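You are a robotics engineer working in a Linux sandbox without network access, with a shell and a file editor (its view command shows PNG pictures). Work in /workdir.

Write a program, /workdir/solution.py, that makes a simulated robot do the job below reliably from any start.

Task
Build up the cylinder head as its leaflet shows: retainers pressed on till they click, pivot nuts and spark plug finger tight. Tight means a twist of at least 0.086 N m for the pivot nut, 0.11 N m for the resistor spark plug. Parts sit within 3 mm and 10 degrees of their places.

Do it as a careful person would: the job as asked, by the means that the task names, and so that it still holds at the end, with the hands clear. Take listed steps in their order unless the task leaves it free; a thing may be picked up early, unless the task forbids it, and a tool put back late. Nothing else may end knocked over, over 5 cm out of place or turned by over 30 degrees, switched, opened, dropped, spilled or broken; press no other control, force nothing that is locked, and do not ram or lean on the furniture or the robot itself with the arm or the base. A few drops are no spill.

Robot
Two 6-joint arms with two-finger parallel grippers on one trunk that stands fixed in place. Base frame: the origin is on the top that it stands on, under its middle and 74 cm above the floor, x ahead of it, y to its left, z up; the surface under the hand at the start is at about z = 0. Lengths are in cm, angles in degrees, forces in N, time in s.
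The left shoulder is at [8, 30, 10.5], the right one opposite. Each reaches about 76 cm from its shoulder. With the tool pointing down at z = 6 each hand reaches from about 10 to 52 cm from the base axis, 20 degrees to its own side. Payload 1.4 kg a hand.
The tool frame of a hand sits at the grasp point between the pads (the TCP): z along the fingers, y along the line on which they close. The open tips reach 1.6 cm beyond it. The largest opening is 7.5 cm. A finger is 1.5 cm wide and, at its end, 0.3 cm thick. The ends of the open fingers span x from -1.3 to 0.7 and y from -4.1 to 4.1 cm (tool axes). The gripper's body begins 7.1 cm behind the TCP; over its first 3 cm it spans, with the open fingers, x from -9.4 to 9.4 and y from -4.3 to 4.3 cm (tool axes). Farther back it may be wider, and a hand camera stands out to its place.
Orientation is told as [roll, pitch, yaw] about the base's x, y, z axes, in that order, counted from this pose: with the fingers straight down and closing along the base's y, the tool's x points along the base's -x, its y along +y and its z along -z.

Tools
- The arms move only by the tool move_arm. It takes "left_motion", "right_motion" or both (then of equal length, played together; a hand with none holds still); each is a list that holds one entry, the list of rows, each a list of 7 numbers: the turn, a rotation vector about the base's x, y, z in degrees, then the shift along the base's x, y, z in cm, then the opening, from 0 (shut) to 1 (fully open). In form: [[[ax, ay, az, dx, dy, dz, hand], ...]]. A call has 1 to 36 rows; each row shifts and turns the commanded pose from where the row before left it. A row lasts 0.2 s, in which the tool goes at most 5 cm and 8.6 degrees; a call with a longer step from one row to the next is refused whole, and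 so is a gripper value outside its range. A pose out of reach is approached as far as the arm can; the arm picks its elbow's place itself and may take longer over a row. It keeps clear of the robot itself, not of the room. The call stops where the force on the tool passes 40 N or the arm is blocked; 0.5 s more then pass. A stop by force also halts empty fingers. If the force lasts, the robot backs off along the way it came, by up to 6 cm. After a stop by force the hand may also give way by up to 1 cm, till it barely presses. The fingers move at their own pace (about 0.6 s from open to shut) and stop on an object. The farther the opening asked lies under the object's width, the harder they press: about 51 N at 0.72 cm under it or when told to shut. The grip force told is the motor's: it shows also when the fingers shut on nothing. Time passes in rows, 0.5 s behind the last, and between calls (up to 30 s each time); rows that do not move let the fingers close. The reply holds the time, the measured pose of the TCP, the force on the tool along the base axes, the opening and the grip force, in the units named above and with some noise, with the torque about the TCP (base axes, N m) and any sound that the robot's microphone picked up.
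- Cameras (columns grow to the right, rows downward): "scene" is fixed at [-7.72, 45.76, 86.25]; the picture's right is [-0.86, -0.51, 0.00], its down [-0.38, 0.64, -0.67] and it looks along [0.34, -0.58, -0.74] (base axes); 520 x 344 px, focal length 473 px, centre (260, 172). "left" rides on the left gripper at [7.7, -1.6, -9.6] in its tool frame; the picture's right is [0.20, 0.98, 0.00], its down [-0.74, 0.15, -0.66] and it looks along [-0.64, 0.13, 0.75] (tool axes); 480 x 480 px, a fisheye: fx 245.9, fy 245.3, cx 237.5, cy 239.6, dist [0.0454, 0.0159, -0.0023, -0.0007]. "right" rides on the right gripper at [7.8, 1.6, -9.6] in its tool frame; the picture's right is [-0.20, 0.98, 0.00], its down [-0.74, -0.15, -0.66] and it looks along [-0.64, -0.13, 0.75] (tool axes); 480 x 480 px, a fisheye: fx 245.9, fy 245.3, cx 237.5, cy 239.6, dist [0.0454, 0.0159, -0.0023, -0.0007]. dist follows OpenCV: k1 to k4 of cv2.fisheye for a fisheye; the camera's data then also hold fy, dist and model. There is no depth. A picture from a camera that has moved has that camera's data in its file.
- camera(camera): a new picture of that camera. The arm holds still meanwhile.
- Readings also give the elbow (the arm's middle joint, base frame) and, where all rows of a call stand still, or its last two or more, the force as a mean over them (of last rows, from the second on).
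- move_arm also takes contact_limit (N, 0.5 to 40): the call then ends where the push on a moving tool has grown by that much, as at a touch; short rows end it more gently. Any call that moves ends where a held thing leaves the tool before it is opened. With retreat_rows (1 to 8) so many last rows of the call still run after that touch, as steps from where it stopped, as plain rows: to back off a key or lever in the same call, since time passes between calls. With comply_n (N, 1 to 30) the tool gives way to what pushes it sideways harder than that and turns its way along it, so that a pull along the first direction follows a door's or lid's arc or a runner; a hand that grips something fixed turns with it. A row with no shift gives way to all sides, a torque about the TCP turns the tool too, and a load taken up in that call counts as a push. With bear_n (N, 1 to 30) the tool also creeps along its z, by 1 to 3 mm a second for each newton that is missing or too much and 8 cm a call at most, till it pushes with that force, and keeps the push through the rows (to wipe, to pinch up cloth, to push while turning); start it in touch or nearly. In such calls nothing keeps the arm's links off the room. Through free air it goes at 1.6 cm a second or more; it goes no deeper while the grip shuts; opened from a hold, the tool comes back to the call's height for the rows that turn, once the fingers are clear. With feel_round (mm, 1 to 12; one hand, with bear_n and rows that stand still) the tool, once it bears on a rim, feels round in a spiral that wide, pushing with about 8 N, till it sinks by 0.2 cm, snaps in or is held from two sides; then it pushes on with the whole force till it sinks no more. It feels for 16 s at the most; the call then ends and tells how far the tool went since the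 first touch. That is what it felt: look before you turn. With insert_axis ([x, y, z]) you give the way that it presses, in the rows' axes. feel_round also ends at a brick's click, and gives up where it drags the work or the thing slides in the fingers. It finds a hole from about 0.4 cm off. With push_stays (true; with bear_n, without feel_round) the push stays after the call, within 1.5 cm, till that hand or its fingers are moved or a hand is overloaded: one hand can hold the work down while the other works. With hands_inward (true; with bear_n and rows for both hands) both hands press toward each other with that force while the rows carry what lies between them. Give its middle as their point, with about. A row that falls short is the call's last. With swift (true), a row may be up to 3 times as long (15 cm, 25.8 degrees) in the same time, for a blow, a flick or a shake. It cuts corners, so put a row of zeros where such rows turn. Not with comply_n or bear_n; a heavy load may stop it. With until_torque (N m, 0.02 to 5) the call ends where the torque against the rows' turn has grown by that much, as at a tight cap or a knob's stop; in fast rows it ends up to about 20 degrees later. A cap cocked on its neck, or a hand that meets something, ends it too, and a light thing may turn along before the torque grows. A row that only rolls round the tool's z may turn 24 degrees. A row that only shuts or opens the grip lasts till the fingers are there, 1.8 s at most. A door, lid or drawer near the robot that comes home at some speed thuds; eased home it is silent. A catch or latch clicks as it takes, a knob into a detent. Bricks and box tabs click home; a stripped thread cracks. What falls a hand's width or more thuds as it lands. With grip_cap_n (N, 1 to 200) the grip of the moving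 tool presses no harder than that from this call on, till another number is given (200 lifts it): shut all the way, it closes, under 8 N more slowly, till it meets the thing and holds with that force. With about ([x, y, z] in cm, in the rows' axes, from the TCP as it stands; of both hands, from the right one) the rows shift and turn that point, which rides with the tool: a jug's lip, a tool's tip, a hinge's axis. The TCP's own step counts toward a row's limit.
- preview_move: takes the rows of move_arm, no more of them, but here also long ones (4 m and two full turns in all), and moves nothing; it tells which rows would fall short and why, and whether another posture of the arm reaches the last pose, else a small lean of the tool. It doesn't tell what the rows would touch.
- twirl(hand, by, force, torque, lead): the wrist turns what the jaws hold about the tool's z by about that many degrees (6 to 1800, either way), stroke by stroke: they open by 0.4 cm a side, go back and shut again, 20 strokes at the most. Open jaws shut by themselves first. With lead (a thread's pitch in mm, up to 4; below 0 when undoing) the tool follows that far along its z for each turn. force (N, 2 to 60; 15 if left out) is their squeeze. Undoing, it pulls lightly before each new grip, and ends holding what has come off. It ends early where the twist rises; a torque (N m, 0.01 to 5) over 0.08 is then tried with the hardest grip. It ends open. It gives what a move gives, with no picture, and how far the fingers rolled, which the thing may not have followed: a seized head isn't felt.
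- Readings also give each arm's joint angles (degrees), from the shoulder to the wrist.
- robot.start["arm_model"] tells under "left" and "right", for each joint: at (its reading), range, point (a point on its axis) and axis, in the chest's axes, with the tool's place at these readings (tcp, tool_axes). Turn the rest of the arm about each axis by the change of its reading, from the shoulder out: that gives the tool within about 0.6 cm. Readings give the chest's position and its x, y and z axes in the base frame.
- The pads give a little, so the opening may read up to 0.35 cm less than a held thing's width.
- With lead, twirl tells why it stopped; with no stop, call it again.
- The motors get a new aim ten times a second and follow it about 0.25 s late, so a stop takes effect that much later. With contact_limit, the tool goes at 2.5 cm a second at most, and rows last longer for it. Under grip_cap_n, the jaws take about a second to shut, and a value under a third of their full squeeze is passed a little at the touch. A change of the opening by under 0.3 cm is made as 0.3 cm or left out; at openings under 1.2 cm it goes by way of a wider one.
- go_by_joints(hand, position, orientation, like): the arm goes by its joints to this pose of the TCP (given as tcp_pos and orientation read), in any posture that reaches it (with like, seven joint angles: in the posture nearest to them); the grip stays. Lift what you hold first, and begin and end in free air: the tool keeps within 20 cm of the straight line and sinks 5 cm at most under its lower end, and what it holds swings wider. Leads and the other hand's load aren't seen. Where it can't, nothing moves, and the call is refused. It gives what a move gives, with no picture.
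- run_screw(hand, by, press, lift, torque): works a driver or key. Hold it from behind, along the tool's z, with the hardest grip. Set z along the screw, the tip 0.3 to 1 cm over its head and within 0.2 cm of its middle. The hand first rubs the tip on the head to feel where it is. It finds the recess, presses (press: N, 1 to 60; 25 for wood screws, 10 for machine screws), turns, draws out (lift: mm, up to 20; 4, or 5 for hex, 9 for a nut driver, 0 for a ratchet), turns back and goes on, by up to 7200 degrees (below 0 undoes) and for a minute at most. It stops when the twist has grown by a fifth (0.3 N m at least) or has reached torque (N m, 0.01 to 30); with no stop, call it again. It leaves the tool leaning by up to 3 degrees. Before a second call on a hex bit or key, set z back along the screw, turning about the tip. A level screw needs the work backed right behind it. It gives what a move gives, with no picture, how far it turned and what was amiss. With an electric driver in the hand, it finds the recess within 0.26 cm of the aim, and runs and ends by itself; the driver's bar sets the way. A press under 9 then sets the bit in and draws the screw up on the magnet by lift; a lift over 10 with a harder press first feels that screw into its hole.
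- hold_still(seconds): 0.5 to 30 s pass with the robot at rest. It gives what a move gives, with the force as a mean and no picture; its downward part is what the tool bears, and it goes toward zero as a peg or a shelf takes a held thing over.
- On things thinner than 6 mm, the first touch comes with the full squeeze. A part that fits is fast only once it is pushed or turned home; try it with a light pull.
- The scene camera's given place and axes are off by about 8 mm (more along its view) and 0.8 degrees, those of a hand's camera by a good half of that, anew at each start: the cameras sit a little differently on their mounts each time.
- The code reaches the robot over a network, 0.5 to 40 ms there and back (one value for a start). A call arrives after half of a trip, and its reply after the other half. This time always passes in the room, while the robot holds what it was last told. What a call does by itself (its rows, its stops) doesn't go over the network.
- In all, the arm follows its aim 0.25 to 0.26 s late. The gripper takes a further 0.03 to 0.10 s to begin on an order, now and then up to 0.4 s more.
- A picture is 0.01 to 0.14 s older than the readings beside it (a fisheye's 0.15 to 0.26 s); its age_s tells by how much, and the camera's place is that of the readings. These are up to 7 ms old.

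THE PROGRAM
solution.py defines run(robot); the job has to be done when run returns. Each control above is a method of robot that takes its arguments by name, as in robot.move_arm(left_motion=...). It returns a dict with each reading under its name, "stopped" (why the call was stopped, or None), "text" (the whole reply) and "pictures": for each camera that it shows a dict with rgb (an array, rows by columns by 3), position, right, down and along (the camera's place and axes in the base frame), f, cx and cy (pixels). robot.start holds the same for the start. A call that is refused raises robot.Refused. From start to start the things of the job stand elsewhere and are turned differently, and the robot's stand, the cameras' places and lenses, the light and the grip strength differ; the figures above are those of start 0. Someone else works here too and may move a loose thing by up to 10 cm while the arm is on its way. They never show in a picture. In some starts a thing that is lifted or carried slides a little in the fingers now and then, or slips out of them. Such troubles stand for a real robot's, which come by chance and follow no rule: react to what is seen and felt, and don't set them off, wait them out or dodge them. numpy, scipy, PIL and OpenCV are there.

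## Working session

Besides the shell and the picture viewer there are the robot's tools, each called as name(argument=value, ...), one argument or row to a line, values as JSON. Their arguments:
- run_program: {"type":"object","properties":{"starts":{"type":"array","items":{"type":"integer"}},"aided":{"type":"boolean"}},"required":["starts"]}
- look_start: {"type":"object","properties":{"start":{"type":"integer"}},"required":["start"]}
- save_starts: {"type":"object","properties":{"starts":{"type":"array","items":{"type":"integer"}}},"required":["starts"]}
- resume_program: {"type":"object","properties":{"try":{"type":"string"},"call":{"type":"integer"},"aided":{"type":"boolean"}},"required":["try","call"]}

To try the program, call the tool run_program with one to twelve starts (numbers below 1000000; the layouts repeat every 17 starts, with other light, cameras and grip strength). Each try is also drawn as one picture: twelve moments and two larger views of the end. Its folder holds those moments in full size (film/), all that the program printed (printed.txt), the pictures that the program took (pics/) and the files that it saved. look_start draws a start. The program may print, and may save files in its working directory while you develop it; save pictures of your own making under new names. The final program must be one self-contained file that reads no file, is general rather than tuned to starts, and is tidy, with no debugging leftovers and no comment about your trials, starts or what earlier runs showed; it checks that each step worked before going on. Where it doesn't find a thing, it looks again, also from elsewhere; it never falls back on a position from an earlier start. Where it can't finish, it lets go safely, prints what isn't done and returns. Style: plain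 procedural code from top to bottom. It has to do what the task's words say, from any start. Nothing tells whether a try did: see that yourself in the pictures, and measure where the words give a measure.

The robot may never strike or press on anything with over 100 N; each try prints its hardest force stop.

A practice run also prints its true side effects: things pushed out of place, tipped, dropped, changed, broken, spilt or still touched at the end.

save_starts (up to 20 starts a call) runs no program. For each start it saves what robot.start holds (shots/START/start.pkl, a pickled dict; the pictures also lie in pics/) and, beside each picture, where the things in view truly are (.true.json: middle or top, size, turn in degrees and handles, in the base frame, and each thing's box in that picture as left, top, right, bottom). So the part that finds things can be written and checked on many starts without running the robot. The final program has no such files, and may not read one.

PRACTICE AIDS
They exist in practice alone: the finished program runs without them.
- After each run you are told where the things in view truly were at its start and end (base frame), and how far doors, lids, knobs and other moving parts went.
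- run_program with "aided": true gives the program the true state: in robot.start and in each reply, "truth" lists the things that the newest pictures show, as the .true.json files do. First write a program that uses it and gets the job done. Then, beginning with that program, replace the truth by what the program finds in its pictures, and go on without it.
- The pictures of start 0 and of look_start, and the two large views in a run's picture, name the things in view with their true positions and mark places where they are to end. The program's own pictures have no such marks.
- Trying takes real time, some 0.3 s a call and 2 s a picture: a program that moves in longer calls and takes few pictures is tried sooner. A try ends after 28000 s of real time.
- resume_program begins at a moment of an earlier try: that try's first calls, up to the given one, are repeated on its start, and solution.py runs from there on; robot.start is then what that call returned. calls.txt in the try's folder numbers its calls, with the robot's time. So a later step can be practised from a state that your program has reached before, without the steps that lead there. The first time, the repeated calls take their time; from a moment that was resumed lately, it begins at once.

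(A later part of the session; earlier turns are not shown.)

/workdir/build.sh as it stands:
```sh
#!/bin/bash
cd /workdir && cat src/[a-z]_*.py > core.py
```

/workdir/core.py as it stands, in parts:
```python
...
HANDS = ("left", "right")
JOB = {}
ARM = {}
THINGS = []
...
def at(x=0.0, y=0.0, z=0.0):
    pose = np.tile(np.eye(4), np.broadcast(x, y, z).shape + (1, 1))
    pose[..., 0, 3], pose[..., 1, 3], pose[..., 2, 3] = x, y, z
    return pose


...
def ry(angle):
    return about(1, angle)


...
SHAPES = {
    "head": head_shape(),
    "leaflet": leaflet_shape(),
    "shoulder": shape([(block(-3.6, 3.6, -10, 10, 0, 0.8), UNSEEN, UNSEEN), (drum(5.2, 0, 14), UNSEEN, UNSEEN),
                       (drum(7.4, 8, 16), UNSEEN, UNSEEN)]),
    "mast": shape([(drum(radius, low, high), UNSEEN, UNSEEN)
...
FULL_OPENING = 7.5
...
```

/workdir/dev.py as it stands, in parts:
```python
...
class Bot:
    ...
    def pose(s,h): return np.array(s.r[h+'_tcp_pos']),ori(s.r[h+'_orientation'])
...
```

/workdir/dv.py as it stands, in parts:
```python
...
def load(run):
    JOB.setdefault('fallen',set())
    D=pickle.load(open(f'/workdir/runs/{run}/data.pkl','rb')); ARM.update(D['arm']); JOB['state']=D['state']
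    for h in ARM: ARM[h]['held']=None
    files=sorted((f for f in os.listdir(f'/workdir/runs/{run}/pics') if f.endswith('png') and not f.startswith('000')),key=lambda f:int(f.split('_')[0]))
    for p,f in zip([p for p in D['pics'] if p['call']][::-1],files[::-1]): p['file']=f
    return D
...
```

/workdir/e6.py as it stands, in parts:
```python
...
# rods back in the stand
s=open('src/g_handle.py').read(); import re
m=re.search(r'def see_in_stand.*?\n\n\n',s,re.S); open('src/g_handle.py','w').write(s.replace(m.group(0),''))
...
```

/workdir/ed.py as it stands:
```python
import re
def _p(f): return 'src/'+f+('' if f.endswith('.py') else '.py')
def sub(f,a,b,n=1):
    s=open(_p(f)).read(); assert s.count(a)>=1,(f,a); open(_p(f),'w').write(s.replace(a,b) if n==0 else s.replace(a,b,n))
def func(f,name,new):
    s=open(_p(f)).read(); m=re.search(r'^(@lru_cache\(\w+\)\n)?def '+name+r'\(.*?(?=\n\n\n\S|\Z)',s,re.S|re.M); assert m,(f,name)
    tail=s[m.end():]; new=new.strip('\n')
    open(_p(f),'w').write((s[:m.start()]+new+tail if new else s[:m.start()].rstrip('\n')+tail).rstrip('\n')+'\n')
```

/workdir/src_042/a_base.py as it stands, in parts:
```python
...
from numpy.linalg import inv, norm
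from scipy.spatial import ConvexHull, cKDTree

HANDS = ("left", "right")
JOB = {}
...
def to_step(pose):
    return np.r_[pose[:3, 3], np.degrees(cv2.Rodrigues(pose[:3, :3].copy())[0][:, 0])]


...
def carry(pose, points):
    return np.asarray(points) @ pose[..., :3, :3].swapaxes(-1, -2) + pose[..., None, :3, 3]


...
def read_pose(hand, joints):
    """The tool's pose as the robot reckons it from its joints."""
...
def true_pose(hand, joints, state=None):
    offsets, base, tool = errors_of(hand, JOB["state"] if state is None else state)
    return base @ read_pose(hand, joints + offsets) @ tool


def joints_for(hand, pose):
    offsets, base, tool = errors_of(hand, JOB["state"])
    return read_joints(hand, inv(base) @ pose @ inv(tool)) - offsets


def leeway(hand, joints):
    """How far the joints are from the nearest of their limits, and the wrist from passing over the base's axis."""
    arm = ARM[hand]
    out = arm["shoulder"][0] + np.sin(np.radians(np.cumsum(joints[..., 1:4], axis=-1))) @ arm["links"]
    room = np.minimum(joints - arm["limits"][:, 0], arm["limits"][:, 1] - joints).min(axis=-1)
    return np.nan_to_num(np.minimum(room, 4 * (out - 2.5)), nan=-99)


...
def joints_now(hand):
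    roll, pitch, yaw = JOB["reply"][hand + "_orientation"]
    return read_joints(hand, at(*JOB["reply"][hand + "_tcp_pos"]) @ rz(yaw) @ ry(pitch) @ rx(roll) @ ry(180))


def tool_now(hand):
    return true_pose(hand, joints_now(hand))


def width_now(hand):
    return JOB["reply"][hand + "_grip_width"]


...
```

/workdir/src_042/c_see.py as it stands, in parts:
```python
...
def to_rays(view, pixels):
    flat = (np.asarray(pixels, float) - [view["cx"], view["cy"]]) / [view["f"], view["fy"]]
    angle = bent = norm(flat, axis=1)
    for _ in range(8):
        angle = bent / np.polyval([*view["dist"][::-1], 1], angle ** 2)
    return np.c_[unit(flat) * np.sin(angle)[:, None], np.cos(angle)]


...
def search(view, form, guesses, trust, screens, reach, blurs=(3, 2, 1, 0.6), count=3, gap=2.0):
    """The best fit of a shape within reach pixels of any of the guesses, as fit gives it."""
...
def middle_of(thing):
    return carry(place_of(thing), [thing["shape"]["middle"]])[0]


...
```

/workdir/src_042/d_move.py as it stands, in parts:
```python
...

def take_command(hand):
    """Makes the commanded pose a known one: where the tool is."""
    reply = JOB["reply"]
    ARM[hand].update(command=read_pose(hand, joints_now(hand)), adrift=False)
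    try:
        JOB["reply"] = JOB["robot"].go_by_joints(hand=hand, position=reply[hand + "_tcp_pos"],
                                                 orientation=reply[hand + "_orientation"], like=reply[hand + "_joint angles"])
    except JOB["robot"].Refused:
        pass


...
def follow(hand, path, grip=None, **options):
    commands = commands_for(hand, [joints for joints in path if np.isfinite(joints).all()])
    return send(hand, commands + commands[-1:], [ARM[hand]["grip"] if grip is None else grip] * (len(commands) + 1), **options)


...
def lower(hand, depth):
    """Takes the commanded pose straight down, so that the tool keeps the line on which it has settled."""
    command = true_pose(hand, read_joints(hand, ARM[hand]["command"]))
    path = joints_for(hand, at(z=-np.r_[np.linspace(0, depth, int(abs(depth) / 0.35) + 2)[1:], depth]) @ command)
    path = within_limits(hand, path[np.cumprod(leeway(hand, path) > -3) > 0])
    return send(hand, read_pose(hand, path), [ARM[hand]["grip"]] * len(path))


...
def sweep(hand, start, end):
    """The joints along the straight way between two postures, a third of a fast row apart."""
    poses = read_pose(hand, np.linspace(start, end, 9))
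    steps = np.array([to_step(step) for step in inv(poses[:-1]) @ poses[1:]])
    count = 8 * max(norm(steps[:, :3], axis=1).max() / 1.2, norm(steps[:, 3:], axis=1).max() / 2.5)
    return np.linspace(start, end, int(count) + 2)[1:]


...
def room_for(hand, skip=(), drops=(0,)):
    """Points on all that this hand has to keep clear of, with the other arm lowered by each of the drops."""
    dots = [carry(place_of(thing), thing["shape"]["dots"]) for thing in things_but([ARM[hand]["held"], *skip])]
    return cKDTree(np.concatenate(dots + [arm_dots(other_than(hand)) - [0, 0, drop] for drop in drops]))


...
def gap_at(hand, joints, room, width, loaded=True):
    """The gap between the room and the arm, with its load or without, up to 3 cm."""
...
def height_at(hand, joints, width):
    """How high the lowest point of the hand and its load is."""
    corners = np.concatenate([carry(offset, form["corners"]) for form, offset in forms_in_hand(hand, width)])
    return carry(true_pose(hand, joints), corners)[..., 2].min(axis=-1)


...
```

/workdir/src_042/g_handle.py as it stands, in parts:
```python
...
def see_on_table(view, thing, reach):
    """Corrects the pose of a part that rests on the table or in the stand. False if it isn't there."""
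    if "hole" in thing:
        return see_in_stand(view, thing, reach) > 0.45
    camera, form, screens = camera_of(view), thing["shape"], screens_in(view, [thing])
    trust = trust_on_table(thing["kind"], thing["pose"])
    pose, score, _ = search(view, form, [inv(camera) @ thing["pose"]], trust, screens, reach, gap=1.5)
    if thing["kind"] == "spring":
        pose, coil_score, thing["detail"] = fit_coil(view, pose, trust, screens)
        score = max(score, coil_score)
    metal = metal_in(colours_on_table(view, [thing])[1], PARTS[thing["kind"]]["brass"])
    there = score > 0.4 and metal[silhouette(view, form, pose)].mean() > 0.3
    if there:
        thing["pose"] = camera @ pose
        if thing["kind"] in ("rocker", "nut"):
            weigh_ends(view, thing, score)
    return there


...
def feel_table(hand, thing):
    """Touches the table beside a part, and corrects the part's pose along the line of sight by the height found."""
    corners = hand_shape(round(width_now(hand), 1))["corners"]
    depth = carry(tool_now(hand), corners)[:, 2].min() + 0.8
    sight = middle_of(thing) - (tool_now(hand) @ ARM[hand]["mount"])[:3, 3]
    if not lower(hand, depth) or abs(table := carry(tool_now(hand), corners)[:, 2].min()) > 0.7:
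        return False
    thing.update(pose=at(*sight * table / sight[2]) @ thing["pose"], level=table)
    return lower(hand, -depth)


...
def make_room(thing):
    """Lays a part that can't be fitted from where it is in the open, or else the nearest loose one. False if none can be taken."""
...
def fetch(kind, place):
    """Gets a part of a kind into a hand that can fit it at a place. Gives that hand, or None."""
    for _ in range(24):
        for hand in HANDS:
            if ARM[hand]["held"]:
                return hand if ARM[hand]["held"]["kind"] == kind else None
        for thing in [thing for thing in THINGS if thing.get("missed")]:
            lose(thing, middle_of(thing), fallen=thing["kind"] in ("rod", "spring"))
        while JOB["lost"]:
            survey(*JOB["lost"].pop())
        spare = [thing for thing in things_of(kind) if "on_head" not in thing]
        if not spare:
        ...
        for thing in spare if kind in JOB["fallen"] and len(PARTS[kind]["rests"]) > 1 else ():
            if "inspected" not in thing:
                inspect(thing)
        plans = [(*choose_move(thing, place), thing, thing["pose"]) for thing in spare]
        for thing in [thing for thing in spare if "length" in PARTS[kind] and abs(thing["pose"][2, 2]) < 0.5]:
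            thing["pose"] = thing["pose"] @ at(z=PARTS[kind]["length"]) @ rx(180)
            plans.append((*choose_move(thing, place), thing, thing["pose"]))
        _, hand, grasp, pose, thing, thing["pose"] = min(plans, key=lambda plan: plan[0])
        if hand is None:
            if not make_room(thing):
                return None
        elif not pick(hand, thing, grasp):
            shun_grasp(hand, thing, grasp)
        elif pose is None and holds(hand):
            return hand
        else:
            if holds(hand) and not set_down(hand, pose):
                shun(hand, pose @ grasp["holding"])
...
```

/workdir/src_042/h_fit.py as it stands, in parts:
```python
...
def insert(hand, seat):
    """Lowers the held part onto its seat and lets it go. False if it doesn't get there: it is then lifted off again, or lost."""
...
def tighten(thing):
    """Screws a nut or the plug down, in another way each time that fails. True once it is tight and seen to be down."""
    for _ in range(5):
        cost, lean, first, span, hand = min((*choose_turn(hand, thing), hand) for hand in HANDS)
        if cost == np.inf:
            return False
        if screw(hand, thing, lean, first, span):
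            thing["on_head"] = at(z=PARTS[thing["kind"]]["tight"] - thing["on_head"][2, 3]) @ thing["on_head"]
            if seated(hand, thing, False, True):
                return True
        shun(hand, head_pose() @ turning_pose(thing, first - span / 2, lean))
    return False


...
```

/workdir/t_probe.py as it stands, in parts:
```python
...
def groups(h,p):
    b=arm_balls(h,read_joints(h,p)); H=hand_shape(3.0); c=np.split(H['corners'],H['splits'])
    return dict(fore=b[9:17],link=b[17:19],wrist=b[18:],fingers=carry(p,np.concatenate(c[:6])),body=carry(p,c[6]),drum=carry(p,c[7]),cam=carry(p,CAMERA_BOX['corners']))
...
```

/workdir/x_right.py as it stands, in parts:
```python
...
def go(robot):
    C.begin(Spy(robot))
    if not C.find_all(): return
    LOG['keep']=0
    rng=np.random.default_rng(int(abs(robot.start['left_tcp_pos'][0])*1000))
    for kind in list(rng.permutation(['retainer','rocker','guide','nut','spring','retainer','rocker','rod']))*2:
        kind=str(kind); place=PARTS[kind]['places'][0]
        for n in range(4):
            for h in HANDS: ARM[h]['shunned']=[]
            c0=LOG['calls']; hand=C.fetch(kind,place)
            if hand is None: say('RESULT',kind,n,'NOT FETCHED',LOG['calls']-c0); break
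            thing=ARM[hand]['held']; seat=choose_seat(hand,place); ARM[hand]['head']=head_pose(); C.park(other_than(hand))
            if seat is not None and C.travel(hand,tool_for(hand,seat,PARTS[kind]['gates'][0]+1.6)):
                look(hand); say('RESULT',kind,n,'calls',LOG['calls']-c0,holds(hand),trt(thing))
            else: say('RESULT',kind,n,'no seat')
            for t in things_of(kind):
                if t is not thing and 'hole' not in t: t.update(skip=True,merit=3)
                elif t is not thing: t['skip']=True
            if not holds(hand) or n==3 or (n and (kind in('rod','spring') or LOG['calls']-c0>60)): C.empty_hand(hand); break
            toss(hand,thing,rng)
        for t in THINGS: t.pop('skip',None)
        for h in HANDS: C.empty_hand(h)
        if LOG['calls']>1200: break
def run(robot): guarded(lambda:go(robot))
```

```bash
cd /workdir && export OMP_NUM_THREADS=1 && python3 - <<'E'
from ed import *
sub('a_base','from scipy.spatial import ConvexHull, cKDTree\n','from scipy.spatial import ConvexHull, cKDTree\nfrom scipy.spatial.transform import Rotation\n')
func('d_move','take_command','''
def set_command(hand, pose):
    """Tells the robot a commanded pose outright. Rows only tell steps, whose sum drifts."""
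    orientation = Rotation.from_matrix((pose @ ry(180))[:3, :3]).as_euler("xyz", degrees=True)
    ARM[hand].update(command=pose, adrift=False)
    try:
        JOB["reply"] = JOB["robot"].go_by_joints(hand=hand, position=pose[:3, 3].tolist(), orientation=orientation.tolist(),
                                                 like=JOB["reply"][hand + "_joint angles"])
    except JOB["robot"].Refused:
        pass


def take_command(hand):
    """Makes the commanded pose a known one: where the tool is."""
    set_command(hand, read_pose(hand, joints_now(hand)))
''')
func('d_move','travel','''
def find_route(hand, end, room, width, caution):
    """The postures by which the arm gets from where it is to another one through free air, or None.

    Near its ends a route may be as narrow as they are, but has to widen by caution for each cm to the side.
    """
    start = joints_now(hand)
    ends = np.array([start, end])
    end_gaps = np.array([[gap_at(hand, joints, room, width) for joints in ends], height_at(hand, ends, width) - JOB["floor"]])

    def free(path):
        away = true_pose(hand, path)[:, None, :3, 3] - true_pose(hand, ends)[:, :3, 3]
        widening = 0.12 * (norm(away, axis=2) - 6).clip(0) + caution * (norm(away[..., :2], axis=2) - 1.5).clip(0)
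        gaps, heights = np.minimum(1.5, (end_gaps[:, None] - 0.2 + widening).min(axis=2))
        return (leeway(hand, path).min() > min(leeway(hand, start), 0) - 1 and (height_at(hand, path, width) > heights + JOB["floor"]).all()
                and all(gap_at(hand, path[k], room, width) > gaps[k] for k in np.argsort(np.arange(len(path)) % 5)))

    if free(sweep(hand, start, end)):
        return [start, end]
    vias = start + (end - start) * JOB["random"].uniform(-0.1, 1.1, (200, 1))
    vias += JOB["random"].normal([0, -12, -8, -8, 0, 0], [14, 14, 14, 14, 8, 10], vias.shape)
    lifted = [joints_for(hand, at(z=height) @ tool @ ry(-lean)) for tool in true_pose(hand, ends)
              for height, lean in ((3, 0), (6, 0), (10, 0), (7, 10), (12, 15))]
    onward, back = [], []
    for via in sorted((via for via in (*lifted, *vias) if leeway(hand, via) > 2), key=lambda via: norm(via - start) + norm(end - via)):
        reached, leads = (free(via[None]) and free(sweep(hand, *leg)) for leg in ((start, via), (via, end)))
        if reached and leads:
            return [start, via, end]
        for pair in [(via, other) for other in back[:4]] * reached + [(other, via) for other in onward[:4]] * leads:
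            if free(sweep(hand, *pair)):
                return [start, *pair, end]
        onward, back = onward + [via] * reached, back + [via] * leads
    return None


def travel(hand, pose, width=None):
    """Takes the tool to a pose through free air, slowly where it is narrow. False if there is no way."""
    if ARM[hand]["adrift"]:
        take_command(hand)
    end, room, opening, path = joints_for(hand, pose), room_for(hand), max(width_now(hand), width or 0), []
    route = leeway(hand, end) > 0.5 and (find_route(hand, end, room, opening, 0.35) or find_route(hand, end, room, opening, 0))
    if not route:
        return False
    for first, last in zip(route, route[1:]):
        path += [joints for k, joints in enumerate(sweep(hand, first, last)[:-1]) if k % 3 == 2 or gap_at(hand, joints, room, opening) < 2.5]
        path += [last]
    if not follow(hand, path, None if width is None else width / FULL_OPENING):
        return False
    arrived = (norm(to_step(inv(tool_now(hand)) @ pose).reshape(2, 3), axis=1) < (2.5, 7)).all()
    set_command(hand, ARM[hand]["command"] if arrived else read_pose(hand, joints_now(hand)))
    return arrived
''')
sub('d_move',"reached, leads = (free(via[None]) and free(sweep(hand, *leg)) for leg in ((start, via), (via, end)))",
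"""if not free(via[None]):
            continue
        reached, leads = bool(free(sweep(hand, start, via))), bool(free(sweep(hand, via, end)))""")
sub('g_handle','''    there = score > 0.4 and metal''','''    there = score > (0.4 if norm((camera @ pose - thing["pose"])[:2, 3]) < 2 else 0.52) and metal''')
sub('g_handle','''    if not lower(hand, depth) or abs(table := carry(tool_now(hand), corners)[:, 2].min()) > 0.7:
''','''    plausible = 1.1 if "failures" in thing or middle_of(thing)[2] > 0.7 else 0.7
    if not lower(hand, depth) or abs(table := carry(tool_now(hand), corners)[:, 2].min()) > plausible:
''')
sub('g_handle','''    for _ in range(24):
        for hand in HANDS:''','''    doubted = False
    for _ in range(30):
        for hand in HANDS:''')
sub('g_handle','''        if hand is None:
            if not make_room(thing):''','''        if hand is None and not doubted and "hole" not in thing:
            doubted = thing["missed"] = True
        elif hand is None:
            if not make_room(thing):''')
sub('h_fit','''    for _ in range(5):
        cost, lean''','''    for _ in range(8):
        cost, lean''')
E
./build.sh; python3 -c "import core"; cat t_ck.py | head -30
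```

```text
from dv import *
def ck(run,n):
    D=load(run); J,A,T,c,start=pickle.load(open(f'runs/{run}/ck{n}.pkl','rb')); JOB.update(J,robot=Fake(start)); ARM.update(A); THINGS[:]=T
    for t in THINGS: t['shape']=SHAPES[t['kind']]
    JOB['reply']=[r[3] for r in D['replies'] if r[0]<=c][-1] if D else None
```

```bash
cd /workdir && export OMP_NUM_THREADS=1 && cat > t_route.py <<'E'
from dv import *
from collections import Counter
for run in sys.argv[1:]:
    D=load(run); R=D['replies']; JOB.update(random=np.random.default_rng(0),floor=3); cnt=Counter(); tt=[0,0]; k=0
    while k<len(R)-1:
        k+=1; c,n,st,r,cmd=R[k]
        if not(n=='move_arm' and st.endswith('travel')) or c<50: continue
        k0=k
        while k+1<len(R) and R[k+1][2]==st and R[k+1][1]=='move_arm': k+=1
        h=max(HANDS,key=lambda h:norm(np.array(R[k][3][h+'_tcp_pos'])-R[k0-1][3][h+'_tcp_pos']))
        P=[p for p in D['pics'] if p['call']>=c]
        if not P: break
        p=P[0]; JOB['state']=p['state']; THINGS[:]=[dict(t,shape=SHAPES[t['kind']]) for t in p['things']]
        for g in ARM: ARM[g]['held']=None if p['held'].get(g) is None else THINGS[p['held'][g]]
        JOB['reply']=R[k][3]; end=joints_now(h); w=width_now(h); JOB['reply']=R[k0-1][3]; w=max(w,width_now(h)); room=room_for(h); res=[]
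        for i,ca in enumerate((.35,0)):
            t=time.process_time(); ro=find_route(h,end,room,w,ca); tt[i]+=time.process_time()-t; res.append(len(ro or []))
        cnt[tuple(res)]+=1
    print(run,dict(cnt),np.round(tt))
E
python3 t_route.py 043_start102 043_start98 & python3 t_route.py 043_start91 043_start92; wait
```

```text
Traceback (most recent call last):
  File "/workdir/t_route.py", line 10, in <module>
    h=max(HANDS,key=lambda h:norm(np.array(R[k][3][h+'_tcp_pos'])-R[k0-1][3][h+'_tcp_pos']))
  File "/workdir/t_route.py", line 10, in <lambda>
    h=max(HANDS,key=lambda h:norm(np.array(R[k][3][h+'_tcp_pos'])-R[k0-1][3][h+'_tcp_pos']))
                                                                  ~~~~~~~~~~^^^^^^^^^^^^^^
KeyError: 'left_tcp_pos'
Traceback (most recent call last):
  File "/workdir/t_route.py", line 10, in <module>
    h=max(HANDS,key=lambda h:norm(np.array(R[k][3][h+'_tcp_pos'])-R[k0-1][3][h+'_tcp_pos']))
  File "/workdir/t_route.py", line 10, in <lambda>
    h=max(HANDS,key=lambda h:norm(np.array(R[k][3][h+'_tcp_pos'])-R[k0-1][3][h+'_tcp_pos']))
                                                                  ~~~~~~~~~~^^^^^^^^^^^^^^
KeyError: 'left_tcp_pos'
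```

```bash
cd /workdir && export OMP_NUM_THREADS=1 && sed -i "s/R=D\['replies'\];/R=[r for r in D['replies'] if r[1]!='camera'];/" t_route.py; python3 t_route.py 043_start102 043_start98 & python3 t_route.py 043_start91 043_start92; wait
```

```text
043_start91 {(4, 3): 3, (2, 2): 42, (3, 3): 17, (3, 4): 2, (3, 2): 3, (4, 4): 4} [4. 3.]
043_start92 {(2, 2): 53, (3, 3): 24, (3, 4): 2, (4, 3): 3, (3, 2): 2, (4, 4): 3} [7. 7.]
043_start102 {(3, 3): 14, (2, 2): 34, (3, 4): 2, (4, 4): 7, (4, 3): 1, (3, 2): 4, (4, 2): 1} [4. 4.]
043_start98 {(2, 2): 36, (3, 3): 13, (4, 0): 1, (3, 2): 4, (4, 4): 11, (4, 3): 4} [13. 13.]
```

```bash
cd /workdir; cat > solution.py <<'E'
import sys; sys.path.insert(0,'/workdir')
from x_right import run
E
sed -i "s/rng.permutation(\['retainer','rocker','guide','nut','spring','retainer','rocker','rod'\])/rng.permutation(['retainer','rocker','guide','nut','spring','spring','plug','rod'])/; s/LOG\['calls'\]>1200/LOG['calls']>1300/" x_right.py
```

```text
(no output)
```

run_program(
  starts=[103,104,105,106,107,108,109,110,111,112,113,114],
  aided=true,
)

```text
start 103: the program ran to its end; ended at 3086 s after 1308 calls; force stops 0; side effects: none; picture: runs/045_start103/film.png
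truly, at the start (base frame, cm): push rod guide middle [26.9, 3.1, 0.8], turned 12.0 degrees; valve spring middle [38.3, 35.2, 1.5], turned 62.0 degrees; push rod middle [41.1, 0.3, 6.1], turned -90.0 degrees; rocker arm middle [27.1, -20.9, 0.9], turned -8.0 degrees; valve spring middle [21.6, 8.5, 1.5], turned 169.0 degrees; push rod middle [41.1, -4.1, 6.1], turned -90.0 degrees; rocker arm middle [49.3, -2.1, 0.9], turned 144.0 degrees; spring retainer middle [39.2, 30.5, 0.5], turned -66.0 degrees; pivot nut middle [46.9, -9.3, 0.8], turned 4.0 degrees; spring retainer middle [47.7, 10.2, 0.5], turned -22.0 degrees; pivot nut middle [36.6, -21.7, 0.8], turned -42.0 degrees; resistor spark plug middle [48.8, 18.3, 0.9], turned -171.0 degrees; cylinder head leaflet middle [65.0, 20.7, 13.3], turned -90.0 degrees
truly, at the end (base frame, cm): push rod guide middle [28.1, -6.3, 0.8], turned -90.0 degrees; valve spring middle [44.1, 41.5, 1.5], turned 72.0 degrees; push rod middle [28.1, 31.2, 0.3], turned 30.0 degrees; rocker arm middle [16.2, 0.0, 0.9], turned -180.0 degrees; valve spring middle [41.8, -24.4, 1.1], turned 29.0 degrees; push rod middle [41.1, -4.1, 6.1], turned -90.0 degrees; rocker arm middle [49.3, -2.1, 0.9], turned 144.0 degrees; spring retainer middle [32.3, -18.3, 0.5], turned 34.0 degrees; pivot nut middle [28.1, 41.4, 0.8], turned 180.0 degrees; spring retainer middle [47.7, 10.2, 0.5], turned -22.0 degrees; pivot nut middle [31.4, -29.1, 0.8], turned -46.0 degrees; resistor spark plug middle [33.0, -41.7, 0.9], turned 161.0 degrees; cylinder head leaflet middle [65.0, 20.7, 13.3], turned -90.0 degrees
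END calls 1308 pics 305 t 3086.2 cpu 629

start 104: the program ran to its end; ended at 3056 s after 1375 calls; force stops 0; side effects: none; picture: runs/045_start104/film.png
truly, at the start (base frame, cm): push rod guide middle [19.4, 1.0, 0.8], turned -97.0 degrees; valve spring middle [41.3, 31.9, 1.5], turned -130.0 degrees; push rod middle [41.1, -9.7, 6.1], turned -90.0 degrees; rocker arm middle [54.4, -15.9, 0.9], turned -11.0 degrees; valve spring middle [47.4, 3.1, 1.5], turned -11.0 degrees; push rod middle [41.1, -14.1, 6.1], turned -90.0 degrees; rocker arm middle [22.3, 16.6, 0.9], turned -42.0 degrees; spring retainer middle [34.7, 20.8, 0.5], turned -170.0 degrees; pivot nut middle [36.6, -4.4, 0.8], turned 9.0 degrees; spring retainer middle [41.1, 18.3, 0.5], turned 123.0 degrees; pivot nut middle [49.6, -4.2, 0.8], turned 124.0 degrees; resistor spark plug middle [24.2, -3.5, 0.9], turned 33.0 degrees; cylinder head leaflet middle [65.4, 13.9, 13.3], turned -82.0 degrees
truly, at the end (base frame, cm): push rod guide middle [32.7, 40.1, 0.8], turned -89.0 degrees; valve spring middle [47.3, -41.3, 1.5], turned -74.0 degrees; push rod middle [33.8, -39.3, 0.3], turned 120.0 degrees; rocker arm middle [54.4, -15.9, 0.9], turned -11.0 degrees; valve spring middle [47.4, 3.1, 1.5], turned -11.0 degrees; push rod middle [20.5, 41.5, 0.3], turned -180.0 degrees; rocker arm middle [16.6, 10.2, 0.9], turned -89.0 degrees; spring retainer middle [32.6, 28.1, 0.5], turned -127.0 degrees; pivot nut middle [24.9, -31.6, 0.8], turned 150.0 degrees; spring retainer middle [41.1, 18.3, 0.5], turned 123.0 degrees; pivot nut middle [49.6, -4.2, 0.8], turned 124.0 degrees; resistor spark plug middle [17.0, -4.6, 0.9], turned -169.0 degrees; cylinder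 head leaflet middle [65.4, 13.9, 13.3], turned -82.0 degrees
/workdir/dv.py:78: RuntimeWarning: invalid value encountered in arccos
  return f"at {middle_of(thing)} lean {np.degrees(np.arccos(-z[2])):.0f} skew {g['skew']} w {g['width']}"
END calls 1375 pics 324 t 3055.7 cpu 558

start 105: the program ran to its end; ended at 3144 s after 1375 calls; force stops 0; side effects: none; picture: runs/045_start105/film.png
truly, at the start (base frame, cm): push rod guide middle [4.9, -10.8, 0.8], turned -6.0 degrees; valve spring middle [10.8, -1.4, 1.5], turned 171.0 degrees; push rod middle [31.1, -24.7, 6.1], turned -90.0 degrees; rocker arm middle [12.4, -17.7, 0.9], turned -19.0 degrees; valve spring middle [37.0, -9.1, 1.5], turned 74.0 degrees; push rod middle [31.1, -29.1, 6.1], turned -90.0 degrees; rocker arm middle [18.5, 12.5, 0.9], turned -148.0 degrees; spring retainer middle [15.0, -1.7, 0.5], turned -69.0 degrees; pivot nut middle [16.0, -27.2, 0.8], turned 143.0 degrees; spring retainer middle [37.9, -4.3, 0.5], turned -82.0 degrees; pivot nut middle [26.0, -36.3, 0.8], turned -28.0 degrees; resistor spark plug middle [36.1, -25.3, 0.9], turned -7.0 degrees; cylinder head leaflet middle [54.2, -12.2, 13.3], turned -97.0 degrees
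truly, at the end (base frame, cm): 
END calls 1375 pics 297 t 3143.9 cpu 535

start 106: the program ran to its end; ended at 3312 s after 1489 calls; force stops 0; side effects: none; picture: runs/045_start106/film.png
truly, at the start (base frame, cm): push rod guide middle [48.0, 3.0, 0.8], turned 86.0 degrees; valve spring middle [38.9, 6.6, 1.5], turned 72.0 degrees; push rod middle [41.1, -19.7, 6.1], turned -90.0 degrees; rocker arm middle [26.3, 9.9, 0.9], turned -66.0 degrees; valve spring middle [32.6, 25.9, 1.5], turned 100.0 degrees; push rod middle [41.1, -24.1, 6.1], turned -90.0 degrees; rocker arm middle [46.5, -9.3, 0.9], turned 110.0 degrees; spring retainer middle [40.4, 14.7, 0.5], turned 40.0 degrees; pivot nut middle [46.6, -30.5, 0.8], turned 166.0 degrees; spring retainer middle [20.2, -16.2, 0.5], turned -61.0 degrees; pivot nut middle [36.6, -33.5, 0.8], turned -53.0 degrees; resistor spark plug middle [20.4, -1.6, 0.9], turned -104.0 degrees; cylinder head leaflet middle [64.4, -3.2, 13.3], turned -98.0 degrees
truly, at the end (base frame, cm): push rod guide middle [15.4, 28.3, 0.8], turned 79.0 degrees; valve spring middle [31.0, 34.4, 1.1], turned 59.0 degrees; push rod middle [23.9, -34.9, 0.3], turned 150.0 degrees; rocker arm middle [31.9, 5.4, 0.9], turned 92.0 degrees; valve spring middle [32.7, 26.7, 1.5], turned 101.0 degrees; push rod middle [33.5, -42.1, 0.3], turned 112.0 degrees; rocker arm middle [30.1, -19.8, 0.9], turned 0.0 degrees; spring retainer middle [40.4, 14.7, 0.5], turned 40.0 degrees; pivot nut middle [46.6, -30.5, 0.8], turned 166.0 degrees; spring retainer middle [20.3, -18.1, 0.5], turned 82.0 degrees; pivot nut middle [24.3, 15.8, 0.8], turned 150.0 degrees; resistor spark plug middle [16.6, 4.3, 0.9], turned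 10.0 degrees; cylinder head leaflet middle [64.4, -3.2, 13.3], turned -98.0 degrees
END calls 1489 pics 335 t 3312.0 cpu 581

start 107: the program ran to its end; ended at 3505 s after 1497 calls; force stops 0; side effects: none; picture: runs/045_start107/film.png
truly, at the start (base frame, cm): push rod guide middle [24.6, 13.5, 0.8], turned 97.0 degrees; valve spring middle [39.0, 12.8, 1.5], turned -55.0 degrees; push rod middle [41.1, -19.7, 6.1], turned -90.0 degrees; rocker arm middle [17.5, -7.3, 0.9], turned -49.0 degrees; valve spring middle [37.2, 20.4, 1.5], turned -139.0 degrees; push rod middle [41.1, -24.1, 6.1], turned -90.0 degrees; rocker arm middle [32.2, -32.3, 0.9], turned 48.0 degrees; spring retainer middle [43.6, 8.5, 0.5], turned 4.0 degrees; pivot nut middle [20.0, -15.5, 0.8], turned -48.0 degrees; spring retainer middle [34.0, 7.5, 0.5], turned -36.0 degrees; pivot nut middle [30.8, -25.6, 0.8], turned -64.0 degrees; resistor spark plug middle [26.6, -15.9, 0.9], turned -28.0 degrees; cylinder head leaflet middle [60.4, -11.3, 13.3], turned -88.0 degrees
truly, at the end (base frame, cm): push rod guide middle [17.3, 6.3, 0.8], turned -29.0 degrees; valve spring middle [29.5, 12.8, 1.5], turned -109.0 degrees; push rod middle [41.1, -19.7, 6.1], turned -90.0 degrees; rocker arm middle [15.5, -7.6, 0.9], turned -60.0 degrees; valve spring middle [37.2, 20.4, 1.5], turned -139.0 degrees; push rod middle [22.9, 20.1, 0.3], turned -60.0 degrees; rocker arm middle [32.2, -32.3, 0.9], turned 48.0 degrees; spring retainer middle [43.6, 8.5, 0.5], turned 4.0 degrees; pivot nut middle [22.9, 42.1, 0.8], turned 0.0 degrees; spring retainer middle [32.9, 34.9, 0.5], turned 68.0 degrees; pivot nut middle [37.4, -23.0, 1.2], turned -112.0 degrees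; resistor spark plug middle [32.0, 33.1, 0.9], turned -126.0 degrees
END calls 1497 pics 345 t 3504.9 cpu 705

start 108: the program ran to its end; ended at 3186 s after 1341 calls; force stops 0; side effects: none; picture: runs/045_start108/film.png
truly, at the start (base frame, cm): push rod guide middle [42.0, 20.2, 0.8], turned -83.0 degrees; valve spring middle [14.2, 9.7, 1.5], turned -136.0 degrees; push rod middle [41.1, -9.7, 6.1], turned -90.0 degrees; rocker arm middle [24.7, -1.6, 0.9], turned -145.0 degrees; valve spring middle [36.4, 22.0, 1.5], turned -64.0 degrees; push rod middle [41.1, -14.1, 6.1], turned -90.0 degrees; rocker arm middle [26.6, -24.7, 0.9], turned -93.0 degrees; spring retainer middle [23.7, 8.0, 0.5], turned 114.0 degrees; pivot nut middle [33.2, -12.9, 0.8], turned -126.0 degrees; spring retainer middle [46.9, 4.8, 0.5], turned 124.0 degrees; pivot nut middle [25.3, -36.3, 0.8], turned 99.0 degrees; resistor spark plug middle [31.6, -21.2, 0.9], turned -116.0 degrees; cylinder head leaflet middle [65.2, 4.4, 13.3], turned -85.0 degrees
truly, at the end (base frame, cm): push rod guide middle [28.8, -11.8, 0.8], turned -91.0 degrees; valve spring middle [20.9, 41.5, 1.5], turned 42.0 degrees; push rod middle [39.1, 23.0, 0.3], turned 0.0 degrees; rocker arm middle [16.8, -4.0, 0.9], turned 30.0 degrees; valve spring middle [27.0, 23.4, 1.5], turned -15.0 degrees; push rod middle [41.1, -14.1, 6.1], turned -90.0 degrees; rocker arm middle [26.6, -24.7, 0.9], turned -93.0 degrees; spring retainer middle [14.7, 10.0, 0.5], turned -83.0 degrees; pivot nut middle [44.5, 35.5, 0.8], turned -146.0 degrees; spring retainer middle [46.9, 4.8, 0.5], turned 124.0 degrees; pivot nut middle [25.3, -36.3, 0.8], turned 99.0 degrees; resistor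 spark plug middle [33.0, 39.5, 0.9], turned 9.0 degrees; cylinder head leaflet middle [65.2, 4.4, 13.3], turned -85.0 degrees
END calls 1341 pics 317 t 3186.3 cpu 678

start 109: the program ran to its end; ended at 3004 s after 1334 calls; force stops 0; side effects: none; picture: runs/045_start109/film.png
truly, at the start (base frame, cm): push rod guide middle [47.7, 14.3, 0.8], turned -99.0 degrees; valve spring middle [38.3, 41.2, 1.5], turned -158.0 degrees; push rod middle [41.1, 0.3, 6.1], turned -90.0 degrees; rocker arm middle [13.1, -18.8, 0.9], turned 112.0 degrees; valve spring middle [19.7, 15.6, 1.5], turned -162.0 degrees; push rod middle [41.1, -4.1, 6.1], turned -90.0 degrees; rocker arm middle [16.2, 2.5, 0.9], turned 36.0 degrees; spring retainer middle [23.4, 8.9, 0.5], turned -45.0 degrees; pivot nut middle [22.4, -10.6, 0.8], turned 147.0 degrees; spring retainer middle [42.2, 27.8, 0.5], turned -21.0 degrees; pivot nut middle [25.4, 1.4, 0.8], turned 164.0 degrees; resistor spark plug middle [46.3, 1.1, 0.9], turned -116.0 degrees; cylinder head leaflet middle [65.2, 14.1, 13.3], turned -100.0 degrees
truly, at the end (base frame, cm): push rod guide middle [20.9, 41.3, 0.8], turned -92.0 degrees; valve spring middle [43.2, -22.5, 1.5], turned -47.0 degrees; push rod middle [47.2, 40.3, 0.3], turned 28.0 degrees; valve spring middle [19.7, 15.6, 1.5], turned -162.0 degrees; push rod middle [41.1, -4.1, 6.1], turned -90.0 degrees; rocker arm middle [14.0, 5.7, 0.9], turned 178.0 degrees; spring retainer middle [31.0, -40.5, 0.5], turned -176.0 degrees; pivot nut middle [34.9, 38.9, 0.8], turned 89.0 degrees; spring retainer middle [42.2, 27.8, 0.5], turned -21.0 degrees; pivot nut middle [25.4, 1.4, 0.8], turned 164.0 degrees; resistor spark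 plug middle [30.9, -20.1, 0.9], turned -13.0 degrees; cylinder head leaflet middle [65.2, 14.1, 13.3], turned -100.0 degrees
END calls 1334 pics 297 t 3003.8 cpu 491

start 110: the program ran to its end; ended at 3107 s after 1304 calls; force stops 0; side effects: none; picture: runs/045_start110/film.png
truly, at the start (base frame, cm): push rod guide middle [41.2, 9.5, 0.8], turned 171.0 degrees; valve spring middle [46.8, 18.7, 1.5], turned -127.0 degrees; push rod middle [41.1, -19.7, 6.1], turned -90.0 degrees; rocker arm middle [23.3, 6.8, 0.9], turned -97.0 degrees; valve spring middle [45.0, -12.8, 1.5], turned 14.0 degrees; push rod middle [41.1, -24.1, 6.1], turned -90.0 degrees; rocker arm middle [47.3, -4.0, 0.9], turned -53.0 degrees; spring retainer middle [37.1, 19.2, 0.5], turned 98.0 degrees; pivot nut middle [33.7, -15.5, 0.8], turned 24.0 degrees; spring retainer middle [29.7, 12.7, 0.5], turned -24.0 degrees; pivot nut middle [20.0, -15.6, 0.8], turned -122.0 degrees; resistor spark plug middle [37.0, 7.4, 0.9], turned -98.0 degrees; cylinder head leaflet middle [64.4, -8.2, 13.3], turned -85.0 degrees
truly, at the end (base frame, cm): push rod guide middle [33.4, 31.8, 0.8], turned -30.0 degrees; valve spring middle [43.5, 41.8, 1.5], turned -46.0 degrees; push rod middle [41.1, -19.7, 6.1], turned -90.0 degrees; rocker arm middle [17.8, 8.0, 0.9], turned 150.0 degrees; valve spring middle [28.5, -27.4, 1.5], turned 164.0 degrees; push rod middle [32.5, -41.2, 0.3], turned 120.0 degrees; rocker arm middle [47.3, -4.0, 0.9], turned -53.0 degrees; spring retainer middle [36.4, 19.6, 0.5], turned 98.0 degrees; pivot nut middle [15.7, -4.2, 0.8], turned 31.0 degrees; spring retainer middle [21.2, 41.6, 0.5], turned 38.0 degrees; pivot nut middle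 [29.7, -25.9, 0.8], turned -136.0 degrees; resistor spark plug middle [21.8, 22.2, 0.9], turned 141.0 degrees
END calls 1304 pics 302 t 3106.8 cpu 646

start 111: the program ran to its end; ended at 2903 s after 1364 calls; force stops 9, the hardest at 44 N; side effects: none; picture: runs/045_start111/film.png
truly, at the start (base frame, cm): push rod guide middle [10.5, -3.5, 0.8], turned -152.0 degrees; valve spring middle [45.0, -13.5, 1.5], turned -8.0 degrees; push rod middle [41.1, -19.7, 6.1], turned -90.0 degrees; rocker arm middle [21.1, -14.5, 0.9], turned -145.0 degrees; valve spring middle [44.8, 21.8, 1.5], turned 49.0 degrees; push rod middle [41.1, -24.1, 6.1], turned -90.0 degrees; rocker arm middle [28.4, -28.2, 0.9], turned -73.0 degrees; spring retainer middle [40.7, 9.6, 0.5], turned 180.0 degrees; pivot nut middle [28.0, -18.4, 0.8], turned 124.0 degrees; spring retainer middle [34.2, 19.8, 0.5], turned 100.0 degrees; pivot nut middle [19.5, -32.7, 0.8], turned -36.0 degrees; resistor spark plug middle [18.9, -5.5, 0.9], turned 4.0 degrees; cylinder head leaflet middle [63.8, -9.0, 13.3], turned -94.0 degrees
truly, at the end (base frame, cm): 
END calls 1364 pics 313 t 2902.8 cpu 498

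start 112: the program ran to its end; ended at 3313 s after 1473 calls; force stops 0; side effects: none; picture: runs/045_start112/film.png
truly, at the start (base frame, cm): push rod guide middle [36.4, 24.3, 0.8], turned -159.0 degrees; valve spring middle [44.8, 30.0, 1.5], turned 101.0 degrees; push rod middle [41.1, -9.7, 6.1], turned -90.0 degrees; rocker arm middle [47.6, 12.8, 0.9], turned -177.0 degrees; valve spring middle [23.7, 5.9, 1.5], turned 129.0 degrees; push rod middle [41.1, -14.1, 6.1], turned -90.0 degrees; rocker arm middle [17.1, -22.0, 0.9], turned -8.0 degrees; spring retainer middle [23.9, 36.3, 0.5], turned -45.0 degrees; pivot nut middle [22.6, 14.1, 0.8], turned -83.0 degrees; spring retainer middle [33.0, 15.6, 0.5], turned -106.0 degrees; pivot nut middle [26.5, -23.5, 0.8], turned -4.0 degrees; resistor spark plug middle [26.0, -0.9, 0.9], turned -139.0 degrees; cylinder head leaflet middle [65.7, 9.8, 13.3], turned -94.0 degrees
truly, at the end (base frame, cm): push rod guide middle [41.2, 25.0, 0.8], turned -122.0 degrees; push rod middle [21.9, 41.1, 0.3], turned 59.0 degrees; rocker arm middle [16.5, -4.2, 0.9], turned 179.0 degrees; valve spring middle [23.7, 5.9, 1.5], turned 129.0 degrees; push rod middle [41.3, -14.0, 6.1], turned -93.0 degrees; spring retainer middle [23.5, 22.2, 1.0], turned 149.0 degrees; pivot nut middle [45.7, 38.8, 0.8], turned -151.0 degrees; pivot nut middle [26.5, -23.5, 0.8], turned -4.0 degrees; resistor spark plug middle [38.0, -12.3, 0.9], turned -16.0 degrees; cylinder head leaflet middle [65.7, 9.8, 13.3], turned -94.0 degrees
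END calls 1473 pics 341 t 3313.4 cpu 699

start 113: the program ran to its end; ended at 3200 s after 1413 calls; force stops 0; side effects: none; picture: runs/045_start113/film.png
truly, at the start (base frame, cm): push rod guide middle [17.4, -5.2, 0.8], turned 149.0 degrees; valve spring middle [19.8, 15.7, 1.5], turned -3.0 degrees; push rod middle [36.1, -14.7, 6.1], turned -90.0 degrees; rocker arm middle [53.0, -17.0, 0.9], turned 6.0 degrees; valve spring middle [16.3, 3.6, 1.5], turned 146.0 degrees; push rod middle [36.1, -19.1, 6.1], turned -90.0 degrees; rocker arm middle [21.5, 10.1, 0.9], turned -77.0 degrees; spring retainer middle [5.1, 12.9, 0.5], turned 121.0 degrees; pivot nut middle [32.3, -15.7, 0.8], turned -168.0 degrees; spring retainer middle [38.3, 16.9, 0.5], turned 128.0 degrees; pivot nut middle [28.2, -8.6, 0.8], turned 21.0 degrees; resistor spark plug middle [40.5, 7.9, 0.9], turned 37.0 degrees; cylinder head leaflet middle [56.9, 14.0, 13.3], turned -88.0 degrees
truly, at the end (base frame, cm): push rod guide middle [33.6, 39.4, 0.8], turned -91.0 degrees; valve spring middle [19.2, 15.2, 1.5], turned -7.0 degrees; push rod middle [46.8, -35.9, 0.3], turned 149.0 degrees; rocker arm middle [20.5, -41.8, 0.9], turned -60.0 degrees; valve spring middle [34.5, -36.1, 1.5], turned 133.0 degrees; push rod middle [36.1, -19.1, 6.1], turned -90.0 degrees; rocker arm middle [21.5, 10.1, 0.9], turned -77.0 degrees; spring retainer middle [5.1, 12.9, 0.5], turned 121.0 degrees; pivot nut middle [24.8, -30.6, 0.8], turned -1.0 degrees; spring retainer middle [21.4, 41.5, 0.5], turned 67.0 degrees; pivot nut middle [28.2, -8.6, 0.8], turned 21.0 degrees; resistor spark plug middle [29.9, 25.2, 0.9], turned 27.0 degrees; cylinder head leaflet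 middle [56.9, 14.0, 13.3], turned -88.0 degrees
/workdir/dv.py:78: RuntimeWarning: invalid value encountered in arccos
  return f"at {middle_of(thing)} lean {np.degrees(np.arccos(-z[2])):.0f} skew {g['skew']} w {g['width']}"
END calls 1413 pics 333 t 3199.8 cpu 613

start 114: the program ran to its end; ended at 3470 s after 1524 calls; force stops 0; side effects: none; picture: runs/045_start114/film.png
truly, at the start (base frame, cm): push rod guide middle [19.3, 2.0, 0.8], turned -176.0 degrees; valve spring middle [46.6, 7.3, 1.5], turned 154.0 degrees; push rod middle [41.1, -29.7, 6.1], turned -90.0 degrees; rocker arm middle [33.1, -25.9, 0.9], turned -126.0 degrees; valve spring middle [19.0, -9.4, 1.5], turned 117.0 degrees; push rod middle [41.1, -34.2, 6.1], turned -90.0 degrees; rocker arm middle [33.6, -0.9, 0.9], turned -82.0 degrees; spring retainer middle [23.3, -9.5, 0.5], turned 94.0 degrees; pivot nut middle [29.1, -49.6, 0.8], turned 100.0 degrees; spring retainer middle [34.4, 8.4, 0.5], turned -4.0 degrees; pivot nut middle [28.6, -42.4, 0.8], turned 114.0 degrees; resistor spark plug middle [20.2, -39.4, 0.9], turned 68.0 degrees; cylinder head leaflet middle [59.6, -25.5, 13.3], turned -81.0 degrees
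truly, at the end (base frame, cm): 
END calls 1524 pics 335 t 3469.7 cpu 609
```

```bash
cd /workdir; cat > t_res.py <<'E'
import glob,re,sys
for f in sorted(glob.glob('runs/'+sys.argv[1]+'/log.txt')):
    out=[]
    for l in open(f):
        m=re.match(r'\[(\d+)\]\s+RESULT (\w+) (\d) (.*)',l)
        if m:
            c,k,n,r=m.groups(); t=re.search(r' t(\d+)',r); calls=re.search(r'calls (\d+) (\w+)',r)
            if calls:
                tilt=int(t[1]) if t else -1; bad=calls[2]=='False' or (tilt>25 and not(k in('spring','rod') and tilt>155))
                out.append(f"{k[:3]}{n}:{calls[1]}"+(f"!t{tilt}@{c}" if bad else f"@{c}" if int(calls[1])>90 else ''))
            else: out.append(f"{k[:3]}{n}:{r.strip()}@{c}")
        if 'Error' in l: out.append(l.strip())
    print(f[10:-8],*out)
E
python3 t_res.py '045_*'; grep -h "passed its" runs/045_start111/log.txt | sed -E 's/ +/ /g' | cut -c1-110
```

```text
tart103 gui0:35 gui1:36 gui2:36!t0@208 nut0:57 nut1:48 nut2:32 nut3:49 roc0:40 roc1:87 spr0:15 spr1:182!t44@755 spr0:32 spr1:40 plu0:38 plu1:43 plu2:42 plu3:22 rod0:17 rod1:23 ret0:17 ret1:86 gui0:29 gui1:90
tart104 rod0:16 rod1:19 spr0:17 spr1:38 spr0:18 spr1:45 gui0:36 gui1:28 gui2:28 gui3:31 plu0:17 plu1:42 plu2:22 plu3:26 ret0:16 ret1:39 ret2:78 roc0:17 roc1:110@803 nut0:19 nut1:40 nut2:29 nut3:27 rod0:14 rod1:79 spr0:16 spr1:29 spr0:31 spr1:50 gui0:19 gui1:28 gui2:117@1368
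tart105 spr0:20 spr1:50 plu0:37 plu1:24 plu2:63 roc0:42 roc1:46 roc2:33 roc3:77 spr0:19 spr1:36 rod0:13 rod1:21 nut0:19 nut1:30 nut2:52 nut3:83 gui0:36 gui1:110@978 ret0:18 ret1:44 ret2:77 spr0:21 spr1:32 plu0:23!t91@1227 plu1:20!t91@1251 plu2:48!t91@1304 plu3:60!t91@1368
tart106 spr0:20 spr1:38 nut0:22 nut1:84 rod0:15 rod1:19 ret0:15 ret1:92@445 spr0:27 spr1:29 plu0:40 plu1:22 plu2:21 plu3:43 gui0:43 gui1:NOT FETCHED 13@726 roc0:no seat@741 spr0:23 spr1:30 nut0:18 nut1:32 nut2:28 nut3:53 rod0:14 rod1:19 ret0:15 ret1:75 spr0:26 spr1:no seat@1181 plu0:26 plu1:69 gui0:NOT FETCHED 10@1298 roc0:57 roc1:51 roc2:28 roc3:36
tart107 nut0:18 nut1:96@194 gui0:42 gui1:15 gui2:33 gui3:56 spr0:16 spr1:55 ret0:20 ret1:43 ret2:83 plu0:18!t92@630 plu1:24!t92@659 plu2:NOT FETCHED 385@1048 rod0:15 rod1:24 roc0:17 roc1:114@1233 spr0:16 spr1:33 nut0:17 nut1:54 nut2:49 nut3:56
tart108 plu0:22 plu1:23 plu2:21 plu3:26 nut0:17 nut1:39 nut2:33 nut3:34 spr0:87 spr1:209@669 ret0:22 ret1:86 roc0:16 roc1:88 gui0:19 gui1:38 gui2:32 gui3:201@1212 spr0:27 spr1:35 rod0:19 rod1:20
tart109 plu0:36 plu1:41 plu2:20 plu3:27 spr0:20 spr1:40 nut0:18 nut1:41 nut2:50 nut3:28 rod0:16 rod1:23 gui0:37 gui1:137@676 spr0:17 spr1:27 ret0:17 ret1:85 roc0:17 roc1:42 roc2:28 roc3:29 plu0:19 plu1:30 plu2:41 plu3:18 spr0:19 spr1:45 nut0:19 nut1:32 nut2:43 nut3:32
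tart110 gui0:19 gui1:28 gui2:31 gui3:29 rod0:15 rod1:21 spr0:20 spr1:42 nut0:28 nut1:46 nut2:408@843 spr0:38 spr1:33 plu0:42 plu1:27 plu2:19 plu3:20 roc0:15 roc1:96@1176 ret0:21 ret1:89
tart111 rod0:16 rod1:21 gui0:45 gui1:15 gui2:33 gui3:81 plu0:16 plu1:50 plu2:22 plu3:20 spr0:18 spr1:45 spr0:17 spr1:44 roc0:18 roc1:61 ret0:20 ret1:NOT FETCHED 247@979 nut0:39!t90@1018 nut1:58!t90@1080 nut2:31!t90@1116 nut3:41!t90@1162 rod0:13 rod1:20 gui0:18 gui1:35 gui2:81
tart112 spr0:18 spr1:79 ret0:17 ret1:88 gui0:16 gui1:141@479 plu0:45 plu1:29 plu2:21 plu3:NOT FETCHED 20@614 roc0:22 roc1:65 nut0:15 nut1:40 nut2:54 nut3:30 spr0:19 spr1:33 rod0:18 rod1:19 spr0:19 spr1:41 ret0:16 ret1:151@1225 gui0:23 gui1:209@1467
tart113 spr0:18 spr1:44 gui0:46 gui1:27 gui2:31 gui3:80 spr0:29 spr1:31 plu0:39 plu1:42 plu2:44 plu3:18 ret0:17 ret1:41 ret2:73 rod0:15 rod1:25 roc0:19 roc1:70 nut0:40 nut1:41 nut2:133@1095 spr0:20 spr1:31 gui0:21 gui1:27 gui2:185@1406
tart114 spr0:16 spr1:52 ret0:21 ret1:113@336 gui0:42 gui1:131@520 plu0:17 plu1:71 spr0:30 spr1:41 rod0:17 rod1:38 roc0:18 roc1:no seat@907 nut0:21 nut1:43 nut2:30 nut3:32 spr0:19 spr1:31 ret0:19 ret1:91@1228 gui0:17 gui1:261@1517
[782] ! move_arm pick/reach_for/feel_table ['stopped in row 12 (right hand): the force on the tool passed its 
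[792] ! move_arm pick/reach_for/feel_table ['stopped in row 12 (right hand): the force on the tool passed its 
[805] ! move_arm pick/reach_for/feel_table ['stopped in row 12 (right hand): the force on the tool passed its 
[831] ! move_arm make_room/pick/reach_for/feel_table ['stopped in row 11 (right hand): the force on the tool p
[839] ! move_arm pick/reach_for/feel_table ['stopped in row 13 (right hand): the force on the tool passed its 
[853] ! move_arm pick/reach_for/feel_table ['stopped in row 13 (right hand): the force on the tool passed its 
[877] ! move_arm pick/reach_for/feel_table ['stopped in row 13 (right hand): the force on the tool passed its 
[886] ! move_arm pick/reach_for/feel_table ['stopped in row 12 (right hand): the force on the tool passed its 
[907] ! move_arm pick/reach_for/feel_table ['stopped in row 12 (right hand): the force on the tool passed its 
```

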